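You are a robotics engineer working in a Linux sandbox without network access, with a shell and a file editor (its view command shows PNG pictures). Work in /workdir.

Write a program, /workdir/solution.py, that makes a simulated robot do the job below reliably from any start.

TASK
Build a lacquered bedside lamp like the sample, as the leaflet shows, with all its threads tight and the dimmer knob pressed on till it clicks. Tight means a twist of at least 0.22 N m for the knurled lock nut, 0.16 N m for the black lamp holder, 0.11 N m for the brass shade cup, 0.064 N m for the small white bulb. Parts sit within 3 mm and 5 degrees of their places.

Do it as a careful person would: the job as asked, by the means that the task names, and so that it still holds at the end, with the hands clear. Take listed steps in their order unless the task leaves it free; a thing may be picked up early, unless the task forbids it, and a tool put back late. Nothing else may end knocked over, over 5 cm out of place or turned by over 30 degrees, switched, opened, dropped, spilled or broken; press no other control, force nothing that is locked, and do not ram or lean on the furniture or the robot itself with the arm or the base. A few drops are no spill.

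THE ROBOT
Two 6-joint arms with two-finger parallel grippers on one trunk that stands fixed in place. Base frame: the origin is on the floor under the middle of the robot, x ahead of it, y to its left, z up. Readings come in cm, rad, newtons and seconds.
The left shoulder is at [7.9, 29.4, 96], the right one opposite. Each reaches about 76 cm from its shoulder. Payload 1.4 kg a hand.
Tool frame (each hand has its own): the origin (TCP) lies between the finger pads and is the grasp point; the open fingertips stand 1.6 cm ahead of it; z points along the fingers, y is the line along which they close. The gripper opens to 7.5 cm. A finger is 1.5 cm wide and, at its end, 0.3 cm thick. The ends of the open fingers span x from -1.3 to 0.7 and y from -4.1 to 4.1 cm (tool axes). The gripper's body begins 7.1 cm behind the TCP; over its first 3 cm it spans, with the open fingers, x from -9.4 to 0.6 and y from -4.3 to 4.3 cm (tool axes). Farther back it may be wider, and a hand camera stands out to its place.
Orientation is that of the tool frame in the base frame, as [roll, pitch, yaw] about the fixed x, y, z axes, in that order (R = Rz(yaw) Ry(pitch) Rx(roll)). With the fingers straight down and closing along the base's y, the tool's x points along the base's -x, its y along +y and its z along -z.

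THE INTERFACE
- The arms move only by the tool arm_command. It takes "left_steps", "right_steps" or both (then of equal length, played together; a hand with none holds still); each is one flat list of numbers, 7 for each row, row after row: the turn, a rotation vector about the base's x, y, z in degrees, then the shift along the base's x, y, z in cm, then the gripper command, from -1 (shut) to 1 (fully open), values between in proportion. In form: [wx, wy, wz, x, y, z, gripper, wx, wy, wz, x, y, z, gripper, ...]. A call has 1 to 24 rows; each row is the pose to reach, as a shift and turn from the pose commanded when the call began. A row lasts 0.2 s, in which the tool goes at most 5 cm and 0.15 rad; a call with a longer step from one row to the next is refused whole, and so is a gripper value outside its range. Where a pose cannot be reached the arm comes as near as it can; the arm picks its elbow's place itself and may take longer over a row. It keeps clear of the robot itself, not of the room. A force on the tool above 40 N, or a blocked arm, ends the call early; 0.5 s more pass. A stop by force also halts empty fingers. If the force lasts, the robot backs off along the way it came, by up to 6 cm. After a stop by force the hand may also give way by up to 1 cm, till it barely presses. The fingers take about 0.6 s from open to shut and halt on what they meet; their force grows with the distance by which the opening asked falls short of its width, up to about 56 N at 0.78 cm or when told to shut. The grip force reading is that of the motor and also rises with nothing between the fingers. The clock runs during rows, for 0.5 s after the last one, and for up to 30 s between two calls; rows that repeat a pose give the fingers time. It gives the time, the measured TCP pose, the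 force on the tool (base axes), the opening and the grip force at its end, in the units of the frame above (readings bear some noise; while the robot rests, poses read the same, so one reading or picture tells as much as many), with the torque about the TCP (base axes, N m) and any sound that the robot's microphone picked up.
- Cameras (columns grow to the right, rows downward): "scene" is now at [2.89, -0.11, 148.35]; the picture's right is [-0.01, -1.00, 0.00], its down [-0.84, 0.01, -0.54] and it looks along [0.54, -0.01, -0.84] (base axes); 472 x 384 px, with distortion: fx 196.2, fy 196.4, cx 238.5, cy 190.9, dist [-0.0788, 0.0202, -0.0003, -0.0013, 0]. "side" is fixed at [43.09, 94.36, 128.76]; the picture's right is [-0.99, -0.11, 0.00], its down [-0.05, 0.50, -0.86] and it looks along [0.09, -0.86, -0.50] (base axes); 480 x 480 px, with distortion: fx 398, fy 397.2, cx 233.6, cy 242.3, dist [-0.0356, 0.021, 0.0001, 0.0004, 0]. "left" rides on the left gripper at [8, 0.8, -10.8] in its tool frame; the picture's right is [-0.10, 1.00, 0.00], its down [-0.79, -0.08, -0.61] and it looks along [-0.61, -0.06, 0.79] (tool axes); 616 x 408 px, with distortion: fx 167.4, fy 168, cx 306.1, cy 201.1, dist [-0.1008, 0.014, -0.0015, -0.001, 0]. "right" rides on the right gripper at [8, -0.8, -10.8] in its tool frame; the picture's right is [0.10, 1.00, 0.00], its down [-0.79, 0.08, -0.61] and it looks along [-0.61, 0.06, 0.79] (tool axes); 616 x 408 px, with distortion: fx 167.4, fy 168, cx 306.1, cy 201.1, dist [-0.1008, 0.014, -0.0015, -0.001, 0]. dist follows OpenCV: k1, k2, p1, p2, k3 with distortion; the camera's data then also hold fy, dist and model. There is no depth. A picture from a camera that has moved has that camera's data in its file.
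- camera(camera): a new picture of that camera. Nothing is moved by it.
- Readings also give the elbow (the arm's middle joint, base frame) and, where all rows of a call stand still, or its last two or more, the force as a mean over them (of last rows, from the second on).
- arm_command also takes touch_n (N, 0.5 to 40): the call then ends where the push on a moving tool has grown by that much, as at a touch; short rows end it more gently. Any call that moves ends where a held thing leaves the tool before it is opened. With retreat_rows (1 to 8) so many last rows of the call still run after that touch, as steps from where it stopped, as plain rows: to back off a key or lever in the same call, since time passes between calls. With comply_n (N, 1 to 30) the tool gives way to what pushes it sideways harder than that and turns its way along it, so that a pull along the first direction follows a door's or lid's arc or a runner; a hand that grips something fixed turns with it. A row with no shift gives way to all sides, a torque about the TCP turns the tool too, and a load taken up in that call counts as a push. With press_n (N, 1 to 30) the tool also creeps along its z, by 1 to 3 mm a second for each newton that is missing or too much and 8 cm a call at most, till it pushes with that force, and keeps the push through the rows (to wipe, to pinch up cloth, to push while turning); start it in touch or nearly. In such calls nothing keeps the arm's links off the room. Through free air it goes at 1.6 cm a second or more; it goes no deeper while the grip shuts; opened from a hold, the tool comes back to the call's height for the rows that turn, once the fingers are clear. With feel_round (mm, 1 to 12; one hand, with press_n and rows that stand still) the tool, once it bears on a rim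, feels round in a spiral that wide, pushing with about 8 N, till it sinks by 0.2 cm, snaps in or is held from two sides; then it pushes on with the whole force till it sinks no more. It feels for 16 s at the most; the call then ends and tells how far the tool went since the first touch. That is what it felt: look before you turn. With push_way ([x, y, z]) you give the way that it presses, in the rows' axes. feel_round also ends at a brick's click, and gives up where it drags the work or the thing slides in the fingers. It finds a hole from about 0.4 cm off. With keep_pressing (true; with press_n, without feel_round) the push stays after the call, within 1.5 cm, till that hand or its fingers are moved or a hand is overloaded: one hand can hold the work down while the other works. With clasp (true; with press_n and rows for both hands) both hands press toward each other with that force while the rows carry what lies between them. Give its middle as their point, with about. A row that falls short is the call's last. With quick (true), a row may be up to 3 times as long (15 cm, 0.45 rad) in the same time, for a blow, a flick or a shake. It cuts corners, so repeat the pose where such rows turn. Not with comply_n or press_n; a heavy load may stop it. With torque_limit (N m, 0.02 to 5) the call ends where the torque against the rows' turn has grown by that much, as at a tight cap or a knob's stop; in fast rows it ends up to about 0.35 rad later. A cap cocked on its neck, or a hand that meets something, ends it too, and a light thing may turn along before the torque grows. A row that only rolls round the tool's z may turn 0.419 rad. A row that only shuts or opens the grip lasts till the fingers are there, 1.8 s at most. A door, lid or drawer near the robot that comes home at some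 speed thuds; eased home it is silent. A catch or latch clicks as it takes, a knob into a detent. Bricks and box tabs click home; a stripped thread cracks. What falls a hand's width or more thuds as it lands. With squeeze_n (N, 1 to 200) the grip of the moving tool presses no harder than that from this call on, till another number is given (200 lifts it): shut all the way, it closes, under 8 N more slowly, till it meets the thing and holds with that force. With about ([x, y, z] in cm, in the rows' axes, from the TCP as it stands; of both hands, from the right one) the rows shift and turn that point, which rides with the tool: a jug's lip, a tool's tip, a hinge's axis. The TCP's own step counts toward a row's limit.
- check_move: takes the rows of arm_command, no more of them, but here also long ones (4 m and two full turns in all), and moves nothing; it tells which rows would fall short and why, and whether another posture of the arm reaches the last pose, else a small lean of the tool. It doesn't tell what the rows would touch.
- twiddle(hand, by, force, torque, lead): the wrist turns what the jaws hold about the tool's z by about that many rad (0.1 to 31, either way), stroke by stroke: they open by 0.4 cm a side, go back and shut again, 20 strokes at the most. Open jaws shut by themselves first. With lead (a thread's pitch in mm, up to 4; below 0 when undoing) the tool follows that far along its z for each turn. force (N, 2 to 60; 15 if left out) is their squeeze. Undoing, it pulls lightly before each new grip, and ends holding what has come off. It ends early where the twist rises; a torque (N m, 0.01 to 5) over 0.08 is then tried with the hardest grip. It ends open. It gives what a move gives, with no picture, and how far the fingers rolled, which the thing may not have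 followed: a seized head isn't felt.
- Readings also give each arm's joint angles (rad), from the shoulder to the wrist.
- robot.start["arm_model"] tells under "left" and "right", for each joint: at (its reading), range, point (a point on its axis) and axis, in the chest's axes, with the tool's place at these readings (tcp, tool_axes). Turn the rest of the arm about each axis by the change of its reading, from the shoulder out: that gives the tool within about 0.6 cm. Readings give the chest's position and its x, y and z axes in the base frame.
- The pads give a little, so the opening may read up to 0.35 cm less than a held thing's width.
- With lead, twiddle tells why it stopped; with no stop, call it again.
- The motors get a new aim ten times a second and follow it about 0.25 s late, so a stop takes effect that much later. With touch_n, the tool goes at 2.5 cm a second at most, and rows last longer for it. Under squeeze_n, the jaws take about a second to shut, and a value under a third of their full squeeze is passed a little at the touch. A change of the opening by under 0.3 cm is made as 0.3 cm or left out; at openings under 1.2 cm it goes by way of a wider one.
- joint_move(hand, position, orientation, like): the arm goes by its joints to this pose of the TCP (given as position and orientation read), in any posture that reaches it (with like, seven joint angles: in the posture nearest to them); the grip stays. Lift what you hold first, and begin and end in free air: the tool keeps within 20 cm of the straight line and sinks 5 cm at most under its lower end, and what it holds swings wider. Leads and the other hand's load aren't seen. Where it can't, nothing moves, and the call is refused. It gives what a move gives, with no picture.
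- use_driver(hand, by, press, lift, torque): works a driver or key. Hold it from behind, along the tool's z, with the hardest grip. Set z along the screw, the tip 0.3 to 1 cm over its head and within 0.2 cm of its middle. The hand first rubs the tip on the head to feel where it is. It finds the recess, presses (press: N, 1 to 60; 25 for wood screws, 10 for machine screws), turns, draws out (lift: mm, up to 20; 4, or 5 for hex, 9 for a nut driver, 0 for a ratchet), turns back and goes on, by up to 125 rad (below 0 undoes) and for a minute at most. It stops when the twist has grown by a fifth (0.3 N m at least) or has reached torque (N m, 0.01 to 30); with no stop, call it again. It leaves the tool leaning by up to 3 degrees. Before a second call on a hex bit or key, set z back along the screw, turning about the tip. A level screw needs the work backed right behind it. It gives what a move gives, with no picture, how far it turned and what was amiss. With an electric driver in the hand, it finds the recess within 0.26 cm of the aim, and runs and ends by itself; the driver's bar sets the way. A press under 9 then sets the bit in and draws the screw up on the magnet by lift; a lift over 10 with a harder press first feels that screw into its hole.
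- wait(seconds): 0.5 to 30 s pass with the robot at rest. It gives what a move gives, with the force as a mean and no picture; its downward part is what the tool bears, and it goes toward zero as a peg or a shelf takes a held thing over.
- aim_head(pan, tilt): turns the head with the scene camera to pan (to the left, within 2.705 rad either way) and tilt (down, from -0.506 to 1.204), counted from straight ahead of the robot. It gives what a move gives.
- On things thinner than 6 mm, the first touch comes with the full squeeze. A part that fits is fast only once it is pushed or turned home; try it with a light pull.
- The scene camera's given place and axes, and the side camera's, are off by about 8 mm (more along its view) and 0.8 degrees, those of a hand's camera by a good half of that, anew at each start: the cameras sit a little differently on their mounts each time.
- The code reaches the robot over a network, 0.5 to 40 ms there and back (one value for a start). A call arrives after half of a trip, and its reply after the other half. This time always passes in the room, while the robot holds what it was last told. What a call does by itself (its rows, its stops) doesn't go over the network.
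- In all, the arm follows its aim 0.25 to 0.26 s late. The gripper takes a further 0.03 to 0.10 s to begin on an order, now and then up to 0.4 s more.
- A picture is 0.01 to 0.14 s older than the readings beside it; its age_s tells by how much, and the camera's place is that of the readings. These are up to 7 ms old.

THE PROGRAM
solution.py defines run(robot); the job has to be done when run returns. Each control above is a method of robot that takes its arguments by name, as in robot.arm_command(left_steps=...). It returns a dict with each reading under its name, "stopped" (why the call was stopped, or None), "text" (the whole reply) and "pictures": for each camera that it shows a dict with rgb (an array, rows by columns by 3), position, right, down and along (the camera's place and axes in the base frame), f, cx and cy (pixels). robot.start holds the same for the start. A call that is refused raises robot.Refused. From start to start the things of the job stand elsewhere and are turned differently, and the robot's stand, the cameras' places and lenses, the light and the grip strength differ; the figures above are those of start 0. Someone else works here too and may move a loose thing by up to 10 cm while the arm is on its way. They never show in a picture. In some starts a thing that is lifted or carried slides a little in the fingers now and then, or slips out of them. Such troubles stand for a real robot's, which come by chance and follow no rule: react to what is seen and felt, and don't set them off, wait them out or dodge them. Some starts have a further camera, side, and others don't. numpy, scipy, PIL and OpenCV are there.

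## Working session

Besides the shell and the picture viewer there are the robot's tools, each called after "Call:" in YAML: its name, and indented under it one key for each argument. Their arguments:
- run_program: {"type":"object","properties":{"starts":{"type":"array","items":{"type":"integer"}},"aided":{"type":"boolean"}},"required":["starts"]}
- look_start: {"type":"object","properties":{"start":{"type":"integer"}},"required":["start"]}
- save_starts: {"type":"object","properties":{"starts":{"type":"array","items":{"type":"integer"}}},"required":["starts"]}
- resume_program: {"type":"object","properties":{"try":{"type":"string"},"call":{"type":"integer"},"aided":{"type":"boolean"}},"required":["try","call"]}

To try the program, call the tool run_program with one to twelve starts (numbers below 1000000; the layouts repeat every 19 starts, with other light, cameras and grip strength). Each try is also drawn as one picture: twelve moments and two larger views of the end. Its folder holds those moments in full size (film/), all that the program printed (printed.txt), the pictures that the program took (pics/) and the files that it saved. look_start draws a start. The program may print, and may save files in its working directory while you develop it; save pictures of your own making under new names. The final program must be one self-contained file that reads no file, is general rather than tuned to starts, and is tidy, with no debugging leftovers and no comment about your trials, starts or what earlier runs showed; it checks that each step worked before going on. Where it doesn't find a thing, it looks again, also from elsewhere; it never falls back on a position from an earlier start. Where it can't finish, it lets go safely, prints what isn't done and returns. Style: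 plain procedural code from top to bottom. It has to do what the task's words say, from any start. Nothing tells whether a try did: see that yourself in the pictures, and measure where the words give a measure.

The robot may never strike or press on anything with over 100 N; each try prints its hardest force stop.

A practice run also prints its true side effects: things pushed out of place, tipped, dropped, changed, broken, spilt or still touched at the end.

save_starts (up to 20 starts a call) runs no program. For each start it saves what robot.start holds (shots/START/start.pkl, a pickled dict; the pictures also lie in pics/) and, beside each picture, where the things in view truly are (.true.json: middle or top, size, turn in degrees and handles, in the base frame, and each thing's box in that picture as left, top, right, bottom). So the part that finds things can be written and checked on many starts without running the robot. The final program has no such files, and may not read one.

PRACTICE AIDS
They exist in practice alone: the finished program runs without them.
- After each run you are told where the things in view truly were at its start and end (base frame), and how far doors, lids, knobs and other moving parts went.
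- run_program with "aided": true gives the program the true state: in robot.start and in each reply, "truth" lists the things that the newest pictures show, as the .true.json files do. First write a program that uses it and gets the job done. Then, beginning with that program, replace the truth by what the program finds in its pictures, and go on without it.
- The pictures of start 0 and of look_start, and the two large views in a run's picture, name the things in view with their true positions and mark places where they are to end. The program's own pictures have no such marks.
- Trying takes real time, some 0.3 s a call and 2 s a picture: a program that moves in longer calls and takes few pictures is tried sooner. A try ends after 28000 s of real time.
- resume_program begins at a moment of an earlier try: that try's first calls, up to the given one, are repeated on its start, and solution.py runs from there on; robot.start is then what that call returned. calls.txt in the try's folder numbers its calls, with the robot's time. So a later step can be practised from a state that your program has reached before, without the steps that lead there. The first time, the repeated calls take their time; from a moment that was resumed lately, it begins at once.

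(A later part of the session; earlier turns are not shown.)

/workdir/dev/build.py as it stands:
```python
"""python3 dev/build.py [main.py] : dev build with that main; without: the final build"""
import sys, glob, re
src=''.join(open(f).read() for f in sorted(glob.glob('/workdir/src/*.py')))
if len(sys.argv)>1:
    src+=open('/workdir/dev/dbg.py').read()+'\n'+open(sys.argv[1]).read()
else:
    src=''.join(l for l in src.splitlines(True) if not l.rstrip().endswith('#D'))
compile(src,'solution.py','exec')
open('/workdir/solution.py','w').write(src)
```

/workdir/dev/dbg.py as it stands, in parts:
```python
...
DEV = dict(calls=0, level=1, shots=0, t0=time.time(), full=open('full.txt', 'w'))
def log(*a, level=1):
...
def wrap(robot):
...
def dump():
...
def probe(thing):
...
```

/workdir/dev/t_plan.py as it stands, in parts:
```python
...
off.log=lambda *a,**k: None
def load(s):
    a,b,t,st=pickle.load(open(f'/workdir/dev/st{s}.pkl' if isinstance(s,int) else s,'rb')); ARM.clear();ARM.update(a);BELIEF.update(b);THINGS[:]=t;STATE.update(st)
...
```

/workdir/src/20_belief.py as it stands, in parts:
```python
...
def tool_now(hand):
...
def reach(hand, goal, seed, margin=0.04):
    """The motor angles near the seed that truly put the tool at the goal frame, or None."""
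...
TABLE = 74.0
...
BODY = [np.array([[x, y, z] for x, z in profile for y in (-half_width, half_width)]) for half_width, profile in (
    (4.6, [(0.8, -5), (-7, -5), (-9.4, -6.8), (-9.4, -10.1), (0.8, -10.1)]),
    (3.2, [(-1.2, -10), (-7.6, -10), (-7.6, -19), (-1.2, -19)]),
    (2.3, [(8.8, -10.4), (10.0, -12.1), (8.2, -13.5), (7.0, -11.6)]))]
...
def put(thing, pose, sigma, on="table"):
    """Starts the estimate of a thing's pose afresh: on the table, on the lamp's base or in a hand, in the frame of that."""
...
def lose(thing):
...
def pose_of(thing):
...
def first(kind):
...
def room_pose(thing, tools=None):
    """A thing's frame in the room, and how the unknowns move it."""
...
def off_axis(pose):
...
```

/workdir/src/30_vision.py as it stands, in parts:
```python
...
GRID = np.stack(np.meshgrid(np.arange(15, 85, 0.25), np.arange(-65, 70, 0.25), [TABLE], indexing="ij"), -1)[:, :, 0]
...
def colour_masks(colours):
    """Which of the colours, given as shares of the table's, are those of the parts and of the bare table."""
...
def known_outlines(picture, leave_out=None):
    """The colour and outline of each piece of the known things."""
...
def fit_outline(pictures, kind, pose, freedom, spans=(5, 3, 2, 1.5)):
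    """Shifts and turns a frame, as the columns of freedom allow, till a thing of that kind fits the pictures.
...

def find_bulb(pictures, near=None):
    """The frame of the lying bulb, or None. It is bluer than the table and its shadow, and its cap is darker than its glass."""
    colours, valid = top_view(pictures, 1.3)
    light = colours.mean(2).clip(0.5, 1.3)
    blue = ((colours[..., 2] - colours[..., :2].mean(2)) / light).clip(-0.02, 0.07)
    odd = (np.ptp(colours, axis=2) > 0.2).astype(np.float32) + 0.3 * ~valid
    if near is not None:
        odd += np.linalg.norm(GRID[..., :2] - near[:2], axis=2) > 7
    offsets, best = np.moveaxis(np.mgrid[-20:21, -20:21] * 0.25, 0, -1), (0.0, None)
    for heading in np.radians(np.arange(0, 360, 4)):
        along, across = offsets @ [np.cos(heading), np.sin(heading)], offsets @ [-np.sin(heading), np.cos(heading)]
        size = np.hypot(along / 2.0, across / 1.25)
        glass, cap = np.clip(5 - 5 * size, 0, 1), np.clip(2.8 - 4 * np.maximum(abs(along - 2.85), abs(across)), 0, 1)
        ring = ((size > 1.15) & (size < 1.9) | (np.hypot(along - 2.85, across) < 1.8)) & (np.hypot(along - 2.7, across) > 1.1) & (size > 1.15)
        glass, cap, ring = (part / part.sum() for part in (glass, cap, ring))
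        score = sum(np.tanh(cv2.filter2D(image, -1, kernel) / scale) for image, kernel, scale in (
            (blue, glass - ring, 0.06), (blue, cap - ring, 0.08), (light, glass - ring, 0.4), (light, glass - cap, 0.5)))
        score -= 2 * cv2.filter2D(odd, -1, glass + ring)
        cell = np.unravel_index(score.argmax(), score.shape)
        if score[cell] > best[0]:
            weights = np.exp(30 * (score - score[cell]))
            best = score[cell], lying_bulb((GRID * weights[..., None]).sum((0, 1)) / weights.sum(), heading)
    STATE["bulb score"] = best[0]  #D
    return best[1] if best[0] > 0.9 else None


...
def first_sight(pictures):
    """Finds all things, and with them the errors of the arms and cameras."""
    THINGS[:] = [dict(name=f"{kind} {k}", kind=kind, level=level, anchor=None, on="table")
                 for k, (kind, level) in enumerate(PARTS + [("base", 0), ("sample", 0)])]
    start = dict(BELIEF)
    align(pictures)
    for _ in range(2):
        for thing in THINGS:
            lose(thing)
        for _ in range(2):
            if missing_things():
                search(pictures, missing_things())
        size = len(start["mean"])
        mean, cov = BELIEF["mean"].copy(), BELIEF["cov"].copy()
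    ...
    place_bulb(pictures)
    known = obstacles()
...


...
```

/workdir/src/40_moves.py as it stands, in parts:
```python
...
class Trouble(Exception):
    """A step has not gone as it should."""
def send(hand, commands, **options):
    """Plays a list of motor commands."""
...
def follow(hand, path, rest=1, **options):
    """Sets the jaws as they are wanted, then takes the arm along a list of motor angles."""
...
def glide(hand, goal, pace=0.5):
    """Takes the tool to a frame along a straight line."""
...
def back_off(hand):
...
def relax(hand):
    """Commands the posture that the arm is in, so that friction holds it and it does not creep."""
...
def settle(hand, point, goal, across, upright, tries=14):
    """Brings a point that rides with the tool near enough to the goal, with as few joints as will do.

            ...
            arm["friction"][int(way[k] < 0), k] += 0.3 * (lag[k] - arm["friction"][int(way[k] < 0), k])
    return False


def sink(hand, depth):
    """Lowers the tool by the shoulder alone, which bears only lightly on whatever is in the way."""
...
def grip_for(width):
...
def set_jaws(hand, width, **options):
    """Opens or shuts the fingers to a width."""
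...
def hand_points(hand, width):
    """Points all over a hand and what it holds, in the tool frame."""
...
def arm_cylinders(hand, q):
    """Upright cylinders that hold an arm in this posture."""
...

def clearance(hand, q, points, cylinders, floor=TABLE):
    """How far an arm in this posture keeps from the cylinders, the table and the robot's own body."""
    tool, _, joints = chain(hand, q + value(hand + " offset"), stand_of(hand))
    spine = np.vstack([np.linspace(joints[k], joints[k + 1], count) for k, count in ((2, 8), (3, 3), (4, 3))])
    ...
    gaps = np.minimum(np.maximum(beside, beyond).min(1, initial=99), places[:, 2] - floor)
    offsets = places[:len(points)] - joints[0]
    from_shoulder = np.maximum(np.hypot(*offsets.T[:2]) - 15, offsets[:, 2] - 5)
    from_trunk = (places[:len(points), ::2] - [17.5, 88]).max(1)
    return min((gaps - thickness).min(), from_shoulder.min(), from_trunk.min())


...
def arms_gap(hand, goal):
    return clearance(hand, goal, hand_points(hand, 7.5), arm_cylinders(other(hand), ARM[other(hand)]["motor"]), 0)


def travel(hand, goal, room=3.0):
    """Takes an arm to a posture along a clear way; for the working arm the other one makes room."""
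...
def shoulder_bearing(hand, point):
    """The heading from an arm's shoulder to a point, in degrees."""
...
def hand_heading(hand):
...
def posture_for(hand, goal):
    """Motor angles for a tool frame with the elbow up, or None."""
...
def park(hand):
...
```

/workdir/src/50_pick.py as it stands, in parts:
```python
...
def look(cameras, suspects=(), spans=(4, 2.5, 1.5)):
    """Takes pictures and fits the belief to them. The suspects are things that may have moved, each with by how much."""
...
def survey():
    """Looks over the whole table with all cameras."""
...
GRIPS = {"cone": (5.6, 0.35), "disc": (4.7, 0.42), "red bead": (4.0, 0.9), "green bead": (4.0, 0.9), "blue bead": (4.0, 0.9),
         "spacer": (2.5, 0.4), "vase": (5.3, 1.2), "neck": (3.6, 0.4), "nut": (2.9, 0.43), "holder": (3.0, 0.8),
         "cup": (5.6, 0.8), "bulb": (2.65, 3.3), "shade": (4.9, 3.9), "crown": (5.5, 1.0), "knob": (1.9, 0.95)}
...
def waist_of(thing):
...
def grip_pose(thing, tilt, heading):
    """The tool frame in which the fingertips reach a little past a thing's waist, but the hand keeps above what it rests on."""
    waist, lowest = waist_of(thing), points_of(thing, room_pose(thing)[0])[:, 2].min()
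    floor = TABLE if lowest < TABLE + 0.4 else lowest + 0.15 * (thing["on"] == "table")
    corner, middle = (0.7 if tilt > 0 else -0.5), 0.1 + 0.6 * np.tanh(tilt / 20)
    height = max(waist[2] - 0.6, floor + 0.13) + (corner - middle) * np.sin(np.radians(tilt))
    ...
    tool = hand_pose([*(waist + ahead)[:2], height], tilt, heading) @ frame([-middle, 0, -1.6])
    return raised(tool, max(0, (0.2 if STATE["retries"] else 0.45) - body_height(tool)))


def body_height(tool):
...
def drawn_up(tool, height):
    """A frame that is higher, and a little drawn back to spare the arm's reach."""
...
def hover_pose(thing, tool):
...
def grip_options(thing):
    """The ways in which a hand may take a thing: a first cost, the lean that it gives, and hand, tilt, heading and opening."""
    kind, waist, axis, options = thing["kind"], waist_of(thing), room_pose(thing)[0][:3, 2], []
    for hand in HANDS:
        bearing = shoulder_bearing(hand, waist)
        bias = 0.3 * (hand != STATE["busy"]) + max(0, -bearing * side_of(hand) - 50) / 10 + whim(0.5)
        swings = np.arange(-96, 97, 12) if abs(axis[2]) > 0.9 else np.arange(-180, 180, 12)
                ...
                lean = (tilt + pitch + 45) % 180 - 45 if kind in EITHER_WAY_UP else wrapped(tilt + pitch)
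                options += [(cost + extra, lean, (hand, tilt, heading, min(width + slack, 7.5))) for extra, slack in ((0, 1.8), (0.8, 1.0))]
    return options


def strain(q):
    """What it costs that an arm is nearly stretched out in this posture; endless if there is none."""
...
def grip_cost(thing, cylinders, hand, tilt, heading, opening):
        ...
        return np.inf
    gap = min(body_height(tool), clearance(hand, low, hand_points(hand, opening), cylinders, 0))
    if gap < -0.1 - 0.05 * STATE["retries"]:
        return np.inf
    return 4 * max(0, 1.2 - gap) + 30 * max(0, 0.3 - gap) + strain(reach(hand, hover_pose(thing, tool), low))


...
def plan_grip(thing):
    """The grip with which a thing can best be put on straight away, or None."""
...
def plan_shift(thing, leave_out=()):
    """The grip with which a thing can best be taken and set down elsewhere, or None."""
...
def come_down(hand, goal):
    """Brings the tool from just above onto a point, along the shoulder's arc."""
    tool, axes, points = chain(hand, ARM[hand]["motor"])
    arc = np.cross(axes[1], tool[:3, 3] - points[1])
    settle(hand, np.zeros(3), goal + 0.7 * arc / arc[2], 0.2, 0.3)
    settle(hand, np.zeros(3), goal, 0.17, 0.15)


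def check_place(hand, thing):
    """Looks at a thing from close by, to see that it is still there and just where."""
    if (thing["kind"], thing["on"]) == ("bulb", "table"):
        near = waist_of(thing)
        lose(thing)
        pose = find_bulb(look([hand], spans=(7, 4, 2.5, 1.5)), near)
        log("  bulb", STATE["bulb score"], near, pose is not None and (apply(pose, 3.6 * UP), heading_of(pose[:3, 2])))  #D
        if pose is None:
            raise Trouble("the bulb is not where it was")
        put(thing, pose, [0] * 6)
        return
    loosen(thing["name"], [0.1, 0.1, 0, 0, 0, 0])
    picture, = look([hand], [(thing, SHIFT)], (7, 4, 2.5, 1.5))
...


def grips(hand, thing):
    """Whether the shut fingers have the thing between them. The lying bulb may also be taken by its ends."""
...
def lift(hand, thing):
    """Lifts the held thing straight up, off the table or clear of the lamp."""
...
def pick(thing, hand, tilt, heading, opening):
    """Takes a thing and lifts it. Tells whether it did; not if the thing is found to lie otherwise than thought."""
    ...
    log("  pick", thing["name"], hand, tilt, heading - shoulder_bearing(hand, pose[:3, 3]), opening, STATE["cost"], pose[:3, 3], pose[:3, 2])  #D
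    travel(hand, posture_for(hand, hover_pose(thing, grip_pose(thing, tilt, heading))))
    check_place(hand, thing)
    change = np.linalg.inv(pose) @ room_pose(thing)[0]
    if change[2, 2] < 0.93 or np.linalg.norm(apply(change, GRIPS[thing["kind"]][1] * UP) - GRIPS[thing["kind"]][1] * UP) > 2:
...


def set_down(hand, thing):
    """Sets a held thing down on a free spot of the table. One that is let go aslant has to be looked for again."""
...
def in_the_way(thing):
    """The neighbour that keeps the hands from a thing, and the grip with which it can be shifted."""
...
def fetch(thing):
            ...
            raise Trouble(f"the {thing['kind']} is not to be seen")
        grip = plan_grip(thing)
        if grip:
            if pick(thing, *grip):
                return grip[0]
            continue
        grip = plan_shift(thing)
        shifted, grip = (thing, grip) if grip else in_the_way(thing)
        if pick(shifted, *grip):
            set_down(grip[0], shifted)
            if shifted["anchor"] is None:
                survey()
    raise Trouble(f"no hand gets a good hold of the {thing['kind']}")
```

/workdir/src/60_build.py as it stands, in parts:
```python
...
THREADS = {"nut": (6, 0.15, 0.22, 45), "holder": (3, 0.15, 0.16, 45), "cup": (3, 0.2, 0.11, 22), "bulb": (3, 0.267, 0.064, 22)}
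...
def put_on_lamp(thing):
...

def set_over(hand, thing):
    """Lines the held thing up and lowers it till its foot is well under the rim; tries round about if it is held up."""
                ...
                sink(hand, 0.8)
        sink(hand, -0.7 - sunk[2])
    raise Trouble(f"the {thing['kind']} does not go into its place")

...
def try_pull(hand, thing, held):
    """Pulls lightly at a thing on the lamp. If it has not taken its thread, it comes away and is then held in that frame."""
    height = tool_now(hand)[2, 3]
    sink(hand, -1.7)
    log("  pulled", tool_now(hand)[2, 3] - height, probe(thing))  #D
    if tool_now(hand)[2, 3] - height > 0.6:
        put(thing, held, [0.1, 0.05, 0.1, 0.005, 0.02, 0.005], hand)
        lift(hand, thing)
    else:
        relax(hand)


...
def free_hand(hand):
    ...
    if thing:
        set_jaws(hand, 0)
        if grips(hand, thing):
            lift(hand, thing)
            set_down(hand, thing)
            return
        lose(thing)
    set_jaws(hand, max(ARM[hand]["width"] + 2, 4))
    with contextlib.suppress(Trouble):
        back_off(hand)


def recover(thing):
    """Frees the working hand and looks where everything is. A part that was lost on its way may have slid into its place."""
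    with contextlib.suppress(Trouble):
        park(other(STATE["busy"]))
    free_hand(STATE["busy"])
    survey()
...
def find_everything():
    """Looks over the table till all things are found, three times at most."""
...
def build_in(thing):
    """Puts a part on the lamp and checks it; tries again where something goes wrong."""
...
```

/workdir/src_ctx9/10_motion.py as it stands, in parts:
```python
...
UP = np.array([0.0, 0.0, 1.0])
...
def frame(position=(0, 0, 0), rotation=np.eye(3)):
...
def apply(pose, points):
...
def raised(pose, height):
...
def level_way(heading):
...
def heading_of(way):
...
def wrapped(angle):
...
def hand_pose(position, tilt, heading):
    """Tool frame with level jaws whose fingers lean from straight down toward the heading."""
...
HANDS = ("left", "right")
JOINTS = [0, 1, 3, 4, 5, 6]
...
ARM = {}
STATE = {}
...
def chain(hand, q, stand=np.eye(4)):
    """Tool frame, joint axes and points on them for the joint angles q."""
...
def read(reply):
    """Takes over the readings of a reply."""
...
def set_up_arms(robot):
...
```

View /workdir/v/m.png

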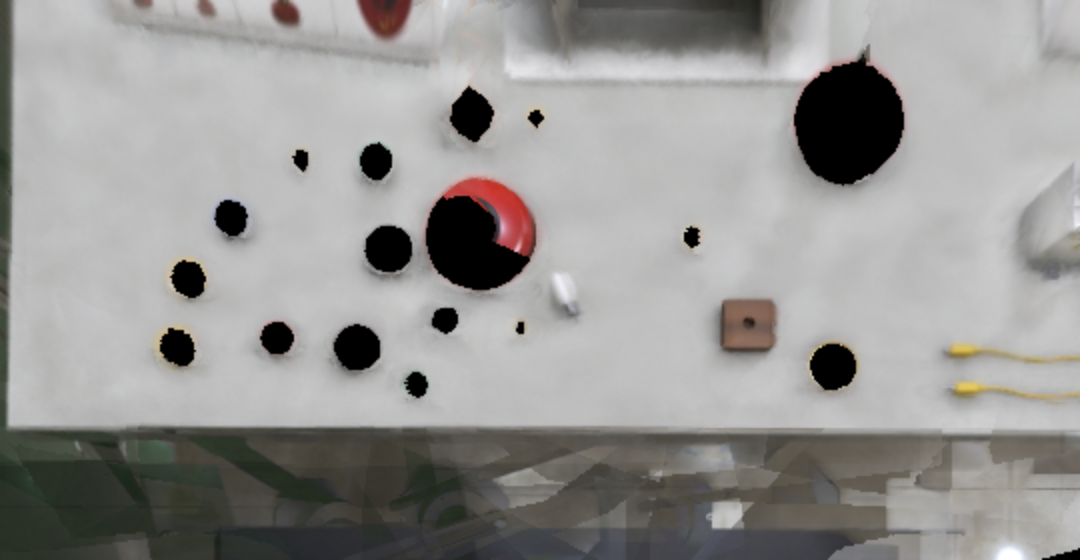

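```bash
cd /workdir && rm -rf src_ctx10 && cp -r src src_ctx10 && python3 - <<'EOF'
import re
def sub(f,a,b,n=1):
    s=open(f).read(); assert s.count(a)>=1,(f,a); assert n==0 or s.count(a)==n,(f,a,s.count(a)); open(f,'w').write(s.replace(a,b))
M,V,P,B='src/40_moves.py','src/30_vision.py','src/50_pick.py','src/60_build.py'
# 1 clearance split
sub(M,'''def clearance(hand, q, points, cylinders, floor=TABLE):
    """How far an arm in this posture keeps from the cylinders, the table and the robot's own body."""
''','''def gap_to(hand, q, points, cylinders, floor):
    """How far an arm in this posture keeps from the cylinders and a floor."""
''')
sub(M,'''    offsets = places[:len(points)] - joints[0]
    from_shoulder = np.maximum(np.hypot(*offsets.T[:2]) - 15, offsets[:, 2] - 5)
    from_trunk = (places[:len(points), ::2] - [17.5, 88]).max(1)
    return min((gaps - thickness).min(), from_shoulder.min(), from_trunk.min())
''','''    return (gaps - thickness).min()


def body_gap(hand, tool, points):
    """How far a hand in this frame keeps from its shoulder and the robot's trunk."""
    places = apply(tool, points)
    offsets = places - apply(ARM[hand]["chest"], ARM[hand]["point"][0])
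    from_shoulder = np.maximum(np.hypot(*offsets.T[:2]) - 15, offsets[:, 2] - 5)
    return min(from_shoulder.min(), (places[:, ::2] - [17.5, 88]).max(1).min())


def clearance(hand, q, points, cylinders, floor=TABLE):
    return min(gap_to(hand, q, points, cylinders, floor), body_gap(hand, chain(hand, q)[0], points))
''')
sub(M,'return clearance(hand, goal, hand_points(hand, 7.5), arm_cylinders(','return gap_to(hand, goal, hand_points(hand, 7.5), arm_cylinders(')
sub(P,'''    gap = min(body_height(tool), clearance(hand, low, hand_points(hand, opening), cylinders, 0))
''','''    points, hover = hand_points(hand, opening), hover_pose(thing, tool)
    gap = min(body_height(tool), clearance(hand, low, points, cylinders, 0), body_gap(hand, hover, points) + 0.5)
''')
sub(P,'strain(reach(hand, hover_pose(thing, tool), low))','strain(reach(hand, hover, low))')
# 3 memory of grips
sub(P,'''                options += [(cost + extra, lean, (hand, tilt, heading, min(width + slack, 7.5))) for extra, slack in ((0, 1.8), (0.8, 1.0))]
''','''                again = sum(1.5 / (1 + ((tilt - old_tilt) / 12) ** 2 + (wrapped(heading - old_heading) / 25) ** 2)
                            for old_hand, old_tilt, old_heading in tried if old_hand == hand)
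                options += [(cost + again + extra, lean, (hand, tilt, heading, min(width + slack, 7.5)))
                            for extra, slack in ((0, 1.8), (0.8, 1.0))]
''')
sub(P,'''room_pose(thing)[0][:3, 2], []
    for hand in HANDS:
''','''room_pose(thing)[0][:3, 2], []
    tried = [grip for place, *grip in thing["tried"] if np.linalg.norm(place - waist) < 2]
    for hand in HANDS:
''')
sub(P,'''    """The ways in which a hand may take a thing: a first cost, the lean that it gives, and hand, tilt, heading and opening."""
''','''    """The ways in which a hand may take a thing: a first cost, the lean that it gives, and hand, tilt, heading and opening.

    Ways cost more that are like those already tried in vain."""
''')
sub(V,'level=level, anchor=None, on="table")','level=level, anchor=None, on="table", tried=[])')
# 4 bulb
sub(P,'''def check_place(hand, thing):
    """Looks at a thing from close by, to see that it is still there and just where."""
    if (thing["kind"], thing["on"]) == ("bulb", "table"):
        near = waist_of(thing)
        lose(thing)
        pose = find_bulb(look([hand], spans=(7, 4, 2.5, 1.5)), near)
        log("  bulb", STATE["bulb score"], near, pose is not None and (apply(pose, 3.6 * UP), heading_of(pose[:3, 2])))  #D
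        if pose is None:
            raise Trouble("the bulb is not where it was")
        put(thing, pose, [0] * 6)
        return
''','''def check_bulb(hand, bulb):
    """Finds the lying bulb afresh from close by, unless the view is too flat for it to stand out from the table."""
    pose, near = pose_of(bulb), waist_of(bulb)
    lose(bulb)
    picture, = look([hand], spans=(7, 4, 2.5, 1.5))
    sight = picture["pose"][:3, 3] - near
    if sight[2] > 0.62 * np.linalg.norm(sight):
        pose, picture["known"] = find_bulb([picture], near), known_outlines(picture)
        if pose is None:
            raise Trouble("the bulb is not where it was")
        pose = fit_outline([picture], "bulb", pose, np.diag([1, 1, 0, 0, 0, 0.3]), (5, 4, 3, 2, 1.5))[1]
    log("  bulb", STATE["bulb score"], near, (apply(pose, 3.6 * UP), heading_of(pose[:3, 2])), sight)  #D
    put(bulb, pose, [0] * 6)


def check_place(hand, thing):
    """Looks at a thing from close by, to see that it is still there and just where."""
''')
sub(P,'''    travel(hand, posture_for(hand, hover_pose(thing, grip_pose(thing, tilt, heading))))
    check_place(hand, thing)
''','''    thing["tried"].append((waist_of(thing), hand, tilt, heading))
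    travel(hand, posture_for(hand, hover_pose(thing, grip_pose(thing, tilt, heading))))
    (check_bulb if (thing["kind"], thing["on"]) == ("bulb", "table") else check_place)(hand, thing)
''')
sub(P,'''        return False
    glide(hand, drawn_up(grip_pose''','''        return False
    if abs(pose[2, 2]) < 0.5:
        heading += wrapped(heading_of(room_pose(thing)[0][:3, 2]) - heading_of(pose[:3, 2]))
    glide(hand, drawn_up(grip_pose''')
sub(P,'''        grip = plan_grip(thing)
        if grip:
            if pick(thing, *grip):
                return grip[0]
            continue
        grip = plan_shift(thing)
        shifted, grip = (thing, grip) if grip else in_the_way(thing)
        if pick(shifted, *grip):
            set_down(grip[0], shifted)
            if shifted["anchor"] is None:
                survey()
''','''        direct = plan_grip(thing)
        grip = direct or plan_shift(thing)
        taken, grip = (thing, grip) if grip else in_the_way(thing)
        if pick(taken, *grip):
            askew = taken["kind"] == "bulb" and ARM[grip[0]]["width"] > GRIPS["bulb"][0] + 0.15
            if direct and not askew:
                return grip[0]
            set_down(grip[0], taken)
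            if taken["anchor"] is None:
                survey()
''')
sub(V,'''    if near is not None:
        odd += np.linalg.norm(GRID[..., :2] - near[:2], axis=2) > 7
''','''    region = table_top(colours, valid) if near is None else np.linalg.norm(GRID[..., :2] - near[:2], axis=2) < 5.5
''')
sub(V,'''        score -= 2 * cv2.filter2D(odd, -1, glass + ring)
''','''        score = region * (score - 2 * cv2.filter2D(odd, -1, glass + ring))
''')
sub(V,'''def find_bulb(pictures, near=None):''','''def table_top(colours, valid):
    """Mask of the table in a view from above."""
    bare = cv2.erode((colour_masks(colours)["table"] & valid).astype(np.uint8), np.ones((7, 7)))
    largest = max(cv2.findContours(bare, cv2.RETR_EXTERNAL, cv2.CHAIN_APPROX_SIMPLE)[0], key=cv2.contourArea)
    return cv2.fillConvexPoly(np.zeros_like(bare), cv2.convexHull(largest), 1)


def find_bulb(pictures, near=None):''')
# 5 comes_away
sub(B,'''def set_over(hand, thing):''','''def comes_away(hand):
    """Pulls lightly upward, and tells whether the hand has risen. A thing that has taken its thread holds it back."""
    height = tool_now(hand)[2, 3]
    sink(hand, -1.7)
    log("  pulled", tool_now(hand)[2, 3] - height)  #D
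    if tool_now(hand)[2, 3] - height > 0.6:
        return True
    relax(hand)
    return False


def set_over(hand, thing):''')
sub(B,'''        sink(hand, -0.7 - sunk[2])
    raise''','''        if not comes_away(hand) and thing["kind"] in THREADS:
            return
    raise''')
sub(B,'''    height = tool_now(hand)[2, 3]
    sink(hand, -1.7)
    log("  pulled", tool_now(hand)[2, 3] - height, probe(thing))  #D
    if tool_now(hand)[2, 3] - height > 0.6:
        put(thing, held, [0.1, 0.05, 0.1, 0.005, 0.02, 0.005], hand)
        lift(hand, thing)
    else:
        relax(hand)
''','''    if comes_away(hand):
        put(thing, held, [0.1, 0.05, 0.1, 0.005, 0.02, 0.005], hand)
        lift(hand, thing)
    log("  after pull", probe(thing))  #D
''')
sub(B,'''        set_jaws(hand, 0)
        if grips(hand, thing):
            lift(hand, thing)
            set_down(hand, thing)
            return
        lose(thing)
    set_jaws(hand, max(ARM[hand]["width"] + 2, 4))
    with contextlib.suppress(Trouble):
        back_off(hand)
''','''        set_jaws(hand, 0)
        if not grips(hand, thing):
            lose(thing)
        elif thing["kind"] in THREADS and off_axis(room_pose(thing)[0]) < 2 and not comes_away(hand):
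            put_on_lamp(thing)
        else:
            lift(hand, thing)
            set_down(hand, thing)
            return
    set_jaws(hand, max(ARM[hand]["width"] + 2, 4))
    with contextlib.suppress(Trouble):
        if off_axis(tool_now(hand)) < 7:
            back_off(hand)
        else:
            glide(hand, drawn_up(tool_now(hand), 4))
''')
EOF
sed -i 's/def load(s):/def load(s):\n    _load(s)\n    for t in THINGS: t.setdefault("tried",[])\ndef _load(s):/' dev/t_plan.py; sed -n 1,12p dev/t_plan.py; ls dev/*.py | tr '\n' ' '; cat dev/m4.py | head -40
```

```text
import sys; sys.path.insert(0,'/workdir/dev')
from off import *
import off
PIN=float(__import__('os').environ.get('PIN',165))
off.log=lambda *a,**k: None
def load(s):
    _load(s)
    for t in THINGS: t.setdefault("tried",[])
def _load(s):
    a,b,t,st=pickle.load(open(f'/workdir/dev/st{s}.pkl' if isinstance(s,int) else s,'rb')); ARM.clear();ARM.update(a);BELIEF.update(b);THINGS[:]=t;STATE.update(st)
def desc(t,g): return f"{g[0][0]}{g[1]}/{wrapped(g[2]-shoulder_bearing(g[0],waist_of(t))):.0f}{'n' if g[3]<GRIPS[t['kind']][0]+1.5 else ''}"
def sim_fetch(t):
dev/ba.py dev/base.py dev/build.py dev/camlib.py dev/closeups.py dev/crop.py dev/dbg.py dev/errm.py dev/grip.py dev/kin.py dev/lags.py dev/m1.py dev/m2.py dev/m3.py dev/m4.py dev/m5.py dev/m6.py dev/mkstates.py dev/mont.py dev/names.py dev/off.py dev/plot.py dev/pnp0.py dev/t_body.py dev/t_body2.py dev/t_bulb2.py dev/t_crown.py dev/t_crown2.py dev/t_disc.py dev/t_drops.py dev/t_eng.py dev/t_fallen.py dev/t_far.py dev/t_ident.py dev/t_ins.py dev/t_leaf.py dev/t_mask.py dev/t_moved.py dev/t_nut.py dev/t_nut2.py dev/t_pin.py dev/t_pin2.py dev/t_pin3.py dev/t_plan.py dev/t_ramp.py dev/t_spin.py dev/t_stack.py dev/t_survey.py dev/t_tight.py dev/t_way.py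 dev/t_yaw.py dev/turns.py def collide():
    for tilt in (58, 68, 80, 92, -42, -56):
        best=None
        for hand in HANDS:
            pts=hand_points(hand,2.0)
            for x in range(36,64,3):
                for y in range(-45,46,5):
                    for sw in (-40,-20,0,20,40):
                        p=np.array([x,y,TABLE]); T=hand_pose(p,tilt,shoulder_bearing(hand,p)+sw)
                        z0=TABLE-apply(T,np.vstack(BODY))[:,2].min()+1.0; z1=TABLE-apply(T,FINGER)[:,2].min()+0.3
                        if apply(T,np.vstack(BODY))[:,0].min()<33 or not within_reach(hand,raised(T,z1)): continue
                        q=posture_for(hand,raised(T,z1))
                        if reach(hand,raised(T,z0+3),q) is None: continue
                        c=clearance(hand,q,pts,obstacles(),0)
                        if best is None or c>best[0]: best=(c,hand,T,z0,z1)
        if best is None or best[0]<0.8: log('no place',tilt,level=0); continue
        c,hand,T,z0,z1=best; STATE['busy']=hand; ARM[hand]['grip']=grip_for(2.0)
        log('TILT',tilt,hand,T[:3,3],c,z0,z1,level=0)
        try:
            travel(hand,posture_for(hand,raised(T,z0+3)))
            out=[]
            for z in np.arange(z0,z1,-0.5):
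                glide(hand,raised(T,z)); N=tool_now(hand)
                low=[apply(N,b)[:,2].min()-TABLE for b in BODY]
                out.append((round(z,1),round(N[2,3]-TABLE,2),round(min(low),2),int(np.argmin(low)),round(np.degrees(np.arccos(-N[2,2])),1),STATE['reply'][hand+'_force'][2]))
                if len(out)>3 and (abs(N[2,3]-TABLE-z)>1.2 or abs(out[-1][4]-abs(tilt))>3.5 or out[-1][5]>16): break
            log(*[tuple(map(float,o)) for o in out[-7:]],level=0)
            look('scene',other(hand))
            glide(hand,raised(T,z0+3))
        except Trouble as t: log(t,level=0); glide(hand,raised(T,z0+3))
def drops(robot,rng):
    order=list(rng.permutation(17)); n=0; dropped=[]
    real=STATE['robot']
    for k in order:
        thing=THINGS[k]
        if thing['anchor'] is None: continue
        try:
            plan=plan_grip(thing,grip_options(thing),on_lamp(21.5),75 if thing['kind']=='bulb' else 42)
            if not plan: continue
            hand=plan[0]; pick(thing,*plan)
```

```bash
cd /workdir && cat > dev/m7.py <<'EOF'
def run(robot):
    robot = wrap(robot); DEV['save'] = True; DEV['level'] = 0; DEV['probe'] = False
    set_up_arms(robot)
    try:
        find_everything()
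        knob = first('knob'); hand = 'right'; STATE['busy'] = hand
        w = waist_of(knob); b = shoulder_bearing(hand, w)
        log('knob', w, b, level=0)
        ARM[hand]['grip'] = grip_for(3.7)
        top = hand_pose(w + 5 * UP - 3 * level_way(b), 56, b)
        travel(hand, posture_for(hand, top))
        q0 = posture_for(hand, top)
        for out in (0.6, 1.2, 1.6, 1.9, 2.1, 2.25, 2.4):
            T = frame(out * level_way(b)) @ top
            q = reach(hand, T, q0)
            if q is None: log('none', out, level=0); continue
            q0 = q
            try:
                follow(hand, [q], rest=2)
                a = (ARM[hand]['motor'] - q) * 1000
                send(hand, [ARM[hand]['command']] * 10)
                log(out, 'q2', q[2], 'lag', a, 'after', (ARM[hand]['motor'] - q) * 1000, (T - tool_now(hand))[:3, 3], level=0)
            except Trouble as t: log(out, q[2], t, ARM[hand]['motor'][2], STATE['reply']['text'][:300], level=0)
        for q2 in (0.45, 0.35, 0.28):
            q = q0.copy(); q[1] += (q[2] - q2) * 0.47; q[3] += (q[2] - q2) * 0.53; q[2] = q2
            T = chain(hand, q)[0]; like = np.zeros(7); like[JOINTS] = q
            try:
                r = robot.joint_move(hand=hand, position=list(map(float, T[:3, 3])), orientation=list(map(float, Rotation.from_matrix(T[:3, :3]).as_euler('xyz'))), like=list(map(float, like)))
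                read(r); ARM[hand]['command'] = q
                log('joint_move', q2, (ARM[hand]['motor'] - q) * 1000, level=0)
            except robot.Refused as e: log('refused', q2, e, level=0)
    finally:
        log('end', STATE['reply']['t'], 'real', round(time.time() - DEV['t0']), level=0); dump()
EOF
python3 dev/build.py dev/m7.py && python3 dev/names.py
```

```text
shadow x in project
shadow y in project
unused local tool in free_view
unused local joint in links
shadow x in links
shadow y in links
shadow z in links
unused local hue in colour_masks
unused local coloured in colour_masks
shadow colour in find_spots
unused local spot in align
shadow colour in colour_share
unused local distance in hiding
unused local lowest in hiding
shadow colour in hiding
shadow colour in colour_votes
unused local flat in find_fallen
unused local free in find_fallen
unused local floor in find_fallen
unused local height in find_pin
unused local known in first_sight
shadow a in sweep
unused local shift in glide
unused local twist in glide
unused local command in sink
unused local middle in wiggle
shadow a in spread
unused local joints in gap_to
shadow x in find_way
shadow z in find_way
shadow a in is_open
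shadow a in travel
shadow x in side_pose
shadow y in side_pose
shadow z in side_pose
unused local cost in grip_options
unused local width in grip_options
unused local lean in grip_options
unused local again in grip_options
unused local least in plan_grip
unused local best in plan_grip
unused local cylinders in free_spots
shadow x in free_spots
shadow y in free_spots
unused local axis in turn_by
unused local per_newton in press_home
shadow a in log
shadow x in log
shadow y in genexpr
unused local start in W
unused local Refused in W
unused local __getattr__ in W
shadow run in restore
shadow a in restore
shadow a in run
unused ['HALF', 'glob', 'half_width', 'os', 'restore', 'run']
```

Call:
run_program:
  starts: [15]

```text
start 15: the program ran to its end; ended at 97 s after 42 calls; force stops 0; side effects: none; picture: runs/028_start15/film.png
truly, at the start (base frame, cm): red cone middle [52.8, 31.4, 74.9], turned -42.0 degrees; yellow disc middle [49.7, 46.8, 74.4], turned 98.0 degrees; green bead middle [64.3, 23.1, 74.9], turned 163.0 degrees; brass spacer middle [43.7, 5.0, 74.4], turned -73.0 degrees; black vase middle [40.8, 25.3, 75.6], turned 140.0 degrees; brass spacer middle [64.9, 32.6, 74.4], turned -33.0 degrees; red bead middle [42.0, 35.3, 74.9], turned 154.0 degrees; yellow disc middle [39.3, 57.3, 74.4], turned 102.0 degrees; blue bead middle [57.1, 41.2, 74.9], turned -135.0 degrees; green neck middle [36.3, 17.9, 74.7], turned -85.0 degrees; amber lamp shade middle [69.9, 11.2, 77.9], turned -61.0 degrees; black shade crown middle [53.2, 21.5, 75.0], turned 180.0 degrees; knurled lock nut middle [55.3, -16.7, 74.4], turned -59.0 degrees; black lamp holder middle [44.4, 14.3, 75.7], turned -19.0 degrees; brass shade cup middle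 [38.9, -34.3, 74.7], turned -32.0 degrees; small white bulb middle [47.5, -0.6, 75.3], turned 119.0 degrees
truly, at the end (base frame, cm): red cone middle [52.8, 31.4, 74.9], turned -42.0 degrees; yellow disc middle [49.7, 46.8, 74.4], turned 98.0 degrees; green bead middle [64.3, 23.1, 74.9], turned 163.0 degrees; brass spacer middle [43.7, 5.0, 74.4], turned -73.0 degrees; black vase middle [40.8, 25.3, 75.6], turned 140.0 degrees; brass spacer middle [64.9, 32.6, 74.4], turned -33.0 degrees; red bead middle [42.0, 35.3, 74.9], turned 154.0 degrees; yellow disc middle [39.3, 57.3, 74.4], turned 102.0 degrees; blue bead middle [57.1, 41.2, 74.9], turned -135.0 degrees; green neck middle [36.3, 17.9, 74.7], turned -85.0 degrees; amber lamp shade middle [69.9, 11.2, 77.9], turned -61.0 degrees; black shade crown middle [53.2, 21.5, 75.0], turned 180.0 degrees; knurled lock nut middle [55.3, -16.7, 74.4], turned -59.0 degrees; black lamp holder middle [44.4, 14.3, 75.7], turned -19.0 degrees; brass shade cup middle [38.9, -34.3, 74.7], turned -32.0 degrees; small white bulb middle [47.5, -0.6, 75.3], turned 119.0 degrees
missing []
knob [70.41  2.89 74.95] 27.02
0.6 q2 0.71 lag [ -3.89 -12.94   9.65  -6.04  -2.89   3.13] after [-4.13 -8.32 -2.73  3.64 -2.78  5.24] [-0.17  0.03 -0.65]
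1.2 q2 0.6 lag [  1.25 -14.51  11.49  -4.     1.69   1.59] after [  1.23 -14.38  11.56  -4.13   4.01   0.48] [-0.09  0.04 -0.6 ]
1.6 q2 0.51 lag [ -3.36 -11.76   1.5   -0.58  -1.13  -1.  ] after [-4.05 -6.3  -8.22  9.69 -6.09 -3.5 ] [-0.13  0.02 -0.64]
1.9 q2 0.4 lag [  1.5  -12.69   2.29   5.66  -1.13  -1.54] after [  1.65 -11.65   0.17   6.74  -1.    -1.46] [-0.06 -0.05 -0.71]
none 2.1
none 2.25
none 2.4
joint_move 0.45 [ -0.05   9.07 -42.09  32.26  -1.79  -1.24]
joint_move 0.35 [ -0.77 -42.11  56.03 -37.67  -2.19  -1.95]
joint_move 0.28 [ -0.39 -63.46  92.23 -61.52  -1.79  -1.87]
end 97.1 real 78
```

```bash
cd /workdir && python3 - <<'EOF'
def sub(f,a,b,n=1):
    s=open(f).read(); assert s.count(a)>=1,(f,a); assert n==0 or s.count(a)==n,(f,a,s.count(a)); open(f,'w').write(s.replace(a,b))
P='src/50_pick.py'
sub(P,'''    """The tool frame in which the fingertips reach a little past a thing's waist, but the hand keeps above what it rests on."""
''','''    """The tool frame in which the fingertips reach a little past a thing's waist, but the hand keeps above what it rests on.

    Only the farthest things are taken with the camera close to the table; there the fingertips stop a little short."""
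''')
sub(P,'''    return raised(tool, max(0, (0.2 if STATE["retries"] else 0.45) - body_height(tool)))
''','''    short = np.clip(0.9 - camera_height(tool), 0, 0.6)
    return frame(max(0, 0.35 - body_height(tool)) * UP - short * level_way(heading)) @ tool


def camera_height(tool):
    return apply(tool, BODY[2])[:, 2].min() - TABLE
''')
sub(P,'''    """Brings the tool from just above onto a point, along the shoulder's arc."""
    tool, axes, points = chain(hand, ARM[hand]["motor"])
    arc = np.cross(axes[1], tool[:3, 3] - points[1])
    settle(hand, np.zeros(3), goal + 0.7 * arc / arc[2], 0.2, 0.3)
''','''    """Brings the tool from just above onto a point, along the shoulder's arc.

    What the arm falls short is made up by the wrist, but only as far as the camera then keeps off the table."""
    tool, ahead = tool_now(hand), level_way(hand_heading(hand))
    _, axes, points = chain(hand, ARM[hand]["motor"])
    arc, drop = np.cross(axes[1], tool[:3, 3] - points[1]), tool[2, 3] - goal[2]
    short = (goal - tool[:3, 3] + drop * arc / arc[2]) @ ahead
    goal = goal - max(0, short - (camera_height(tool) - drop - 0.15) / 1.6) * ahead
    log("    down", short, camera_height(tool) - drop, ARM[hand]["motor"][2], level=2)  #D
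    settle(hand, np.zeros(3), goal + 0.7 * arc / arc[2], 0.2, 0.3)
''')
EOF
cat > dev/m7.py <<'EOF'
ONLY = {'knob'}
def run(robot):
    robot = wrap(robot); DEV['save'] = True; DEV['level'] = 0; DEV['probe'] = False
    set_up_arms(robot)
    try:
        find_everything()
        build_in(first('knob'))
        for hand in HANDS: park(hand)
    except Trouble as t: print(t)
    finally:
        log('end', STATE['reply']['t'], 'real', round(time.time() - DEV['t0']), level=0); dump()
EOF
python3 dev/build.py dev/m7.py; time python3 dev/t_plan.py 15 9 1 5
```

```text
15 [55. 10.] cone:l42/-12 disc:l42/0 gree:l42/0 spac:l42/0 vase:l42/0 spac:l42/0 red :l42/0 disc:l42/0 blue:l42/0 neck:l42/0 nut:l50/0l !gap2.4,14.7,11.7,el1.44 hold:l42/0l !gap2.4,14.7,12.3,el1.43r !gap6.5,14.7,12.6,el0.59 cup:[SHIFT cup r18/0 [ 39. -34.]->[39.  -9.  74.1] z1.00]l42/0l !gap2.5,13.9,13.7,el1.39r !gap6.6,13.9,14.0,el0.48 bulb:[SHIFT bulb r22/-14 [49. -1.]->[ 36.2 -10.8  75.4] z-0.00]r-14/0l !gap2.5,13.9,17.2,el1.29r UNREACH shad:l54/-24 crow:l48/-24 knob:[SHIFT knob r57/0 [70.  3.]->[39.  -9.  74.1] z1.00]l50/0 c1.5 10 6
9 [49.  5.] cone:l42/0 disc:l42/-31 gree:l42/0 spac:l42/0 vase:l42/0 spac:l42/0 red :l42/0 disc:l42/0 blue:l42/0 neck:r42/-60 nut:l42/0 hold:r42/0 cup:r44/12 bulb:[SHIFT bulb r54/48 [65. -8.]->[ 46.  -38.8  75.4] z0.00]r-14/-90 shad:r52/0 crow:r48/0 knob:l50/0 c1.2 5 4
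1 [55. -0.] cone:l42/0 disc:l42/0 gree:l42/0 spac:l42/0 vase:l56/-12(4.8) spac:l42/0 red :l42/0 disc:l42/0 blue:l42/0 neck:l42/0 nut:l44/0 hold:r48/-7 cup:r50/0 bulb:[SHIFT bulb r6/-19 [ 52. -37.]->[ 39.1 -12.3  75.4] z0.00]r-14/60 shad:r52/0 crow:l48/0 knob:r50/0 c0.9 3 1
5 [53. -5.] cone:l42/0 disc:l42/0 gree:l42/0 spac:l42/0 vase:l42/36 spac:l42/0 red :l42/0 disc:l42/0 blue:l42/0 neck:r42/-36 nut:r46/0(3.8) hold:l46/0 cup:r42/12 bulb:r-14/-115(3.0) shad:r52/0 crow:r48/0 knob:r50/-12 c0.9 2 1
real	0m20.710s
user	0m20.823s
sys	0m0.040s
```

Call:
run_program:
  starts: [15,34]

```text
start 15: the program ran to its end; ended at 728 s after 345 calls; force stops 0; side effects: none; picture: runs/029_start15/film.png
truly, at the start (base frame, cm): red cone middle [52.8, 31.4, 74.9], turned -42.0 degrees; yellow disc middle [49.7, 46.8, 74.4], turned 98.0 degrees; green bead middle [64.3, 23.1, 74.9], turned 163.0 degrees; brass spacer middle [43.7, 5.0, 74.4], turned -73.0 degrees; black vase middle [40.8, 25.3, 75.6], turned 140.0 degrees; brass spacer middle [64.9, 32.6, 74.4], turned -33.0 degrees; red bead middle [42.0, 35.3, 74.9], turned 154.0 degrees; yellow disc middle [39.3, 57.3, 74.4], turned 102.0 degrees; blue bead middle [57.1, 41.2, 74.9], turned -135.0 degrees; green neck middle [36.3, 17.9, 74.7], turned -85.0 degrees; amber lamp shade middle [69.9, 11.2, 77.9], turned -61.0 degrees; black shade crown middle [53.2, 21.5, 75.0], turned 180.0 degrees; knurled lock nut middle [55.3, -16.7, 74.4], turned -59.0 degrees; black lamp holder middle [44.4, 14.3, 75.7], turned -19.0 degrees; brass shade cup middle [38.9, -34.3, 74.7], turned -32.0 degrees; small white bulb middle [47.5, -0.6, 75.3], turned 119.0 degrees
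truly, at the end (base frame, cm): red cone middle [52.8, 31.4, 74.9], turned -42.0 degrees; yellow disc middle [49.7, 46.8, 74.4], turned 98.0 degrees; green bead middle [64.3, 23.1, 74.9], turned 163.0 degrees; brass spacer middle [43.7, 5.0, 74.4], turned -73.0 degrees; black vase middle [40.8, 25.3, 75.6], turned 140.0 degrees; brass spacer middle [64.9, 32.6, 74.4], turned -33.0 degrees; red bead middle [42.0, 35.3, 74.9], turned 154.0 degrees; yellow disc middle [39.3, 57.3, 74.4], turned 102.0 degrees; blue bead middle [57.1, 41.2, 74.9], turned -135.0 degrees; green neck middle [36.3, 17.9, 74.7], turned -85.0 degrees; amber lamp shade middle [69.9, 11.2, 77.9], turned -61.0 degrees; black shade crown middle [53.2, 21.5, 75.0], turned 180.0 degrees; knurled lock nut middle [55.3, -16.7, 74.4], turned -59.0 degrees; black lamp holder middle [44.4, 14.3, 75.7], turned -19.0 degrees; brass shade cup middle [38.9, -34.3, 74.7], turned -32.0 degrees; small white bulb middle [47.5, -0.6, 75.3], turned 119.0 degrees
missing []
  width 0.0
Trouble with the knob: the fingers did not shut on the knob
  fallen knob 16 0.72 (array([70.58,  3.04, 74.  ]), array([0., 0., 1.]))
  width 0.0
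Trouble with the knob: the fingers did not shut on the knob
  fallen knob 16 0.69 (array([70.96,  3.39, 74.  ]), array([0., 0., 1.]))
Trouble with the knob: no hand can take the knob
Trouble with the knob: no hand can take the knob
Trouble with the knob: no hand can take the knob
Trouble with the knob: no hand can take the knob
Trouble with the knob: no hand can take the knob
Trouble with the knob: no hand can take the knob
the knob could not be put on
end 727.9 real 496

start 34: the program ran to its end; ended at 748 s after 361 calls; force stops 0; side effects: none; picture: runs/029_start34/film.png
truly, at the start (base frame, cm): red cone middle [52.8, 31.4, 74.9], turned -42.0 degrees; yellow disc middle [49.7, 46.8, 74.4], turned 98.0 degrees; green bead middle [64.3, 23.1, 74.9], turned 163.0 degrees; brass spacer middle [43.7, 5.0, 74.4], turned -73.0 degrees; black vase middle [40.8, 25.3, 75.6], turned 140.0 degrees; brass spacer middle [64.9, 32.6, 74.4], turned -33.0 degrees; red bead middle [42.0, 35.3, 74.9], turned 154.0 degrees; yellow disc middle [39.3, 57.3, 74.4], turned 102.0 degrees; blue bead middle [57.1, 41.2, 74.9], turned -135.0 degrees; green neck middle [36.3, 17.9, 74.7], turned -85.0 degrees; amber lamp shade middle [69.9, 11.2, 77.9], turned -61.0 degrees; black shade crown middle [53.2, 21.5, 75.0], turned 180.0 degrees; knurled lock nut middle [55.3, -16.7, 74.4], turned -59.0 degrees; black lamp holder middle [44.4, 14.3, 75.7], turned -19.0 degrees; brass shade cup middle [38.9, -34.3, 74.7], turned -32.0 degrees; small white bulb middle [47.5, -0.6, 75.3], turned 119.0 degrees
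truly, at the end (base frame, cm): red cone middle [52.8, 31.4, 74.9], turned -42.0 degrees; yellow disc middle [49.7, 46.8, 74.4], turned 98.0 degrees; green bead middle [64.3, 23.1, 74.9], turned 163.0 degrees; brass spacer middle [43.7, 5.0, 74.4], turned -73.0 degrees; black vase middle [40.8, 25.3, 75.6], turned 140.0 degrees; brass spacer middle [64.9, 32.6, 74.4], turned -33.0 degrees; red bead middle [42.0, 35.3, 74.9], turned 154.0 degrees; yellow disc middle [39.3, 57.3, 74.4], turned 102.0 degrees; blue bead middle [57.1, 41.2, 74.9], turned -135.0 degrees; green neck middle [36.3, 17.9, 74.7], turned -85.0 degrees; amber lamp shade middle [69.9, 11.2, 77.9], turned -61.0 degrees; black shade crown middle [53.2, 21.5, 75.0], turned 180.0 degrees; knurled lock nut middle [55.3, -16.7, 74.4], turned -59.0 degrees; black lamp holder middle [44.4, 14.3, 75.7], turned -19.0 degrees; brass shade cup middle [38.9, -34.3, 74.7], turned -32.0 degrees; small white bulb middle [47.5, -0.6, 75.3], turned 119.0 degrees
missing []
  width 0.0
Trouble with the knob: the fingers did not shut on the knob
  fallen knob 16 0.75 (array([70.48,  2.8 , 74.  ]), array([0., 0., 1.]))
  width 0.0
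Trouble with the knob: the fingers did not shut on the knob
  fallen knob 16 0.74 (array([70.85,  3.13, 74.  ]), array([0., 0., 1.]))
Trouble with the knob: no hand can take the knob
Trouble with the knob: no hand can take the knob
Trouble with the knob: no hand can take the knob
Trouble with the knob: no hand can take the knob
Trouble with the knob: no hand can take the knob
Trouble with the knob: no hand can take the knob
the knob could not be put on
end 747.9 real 527
```

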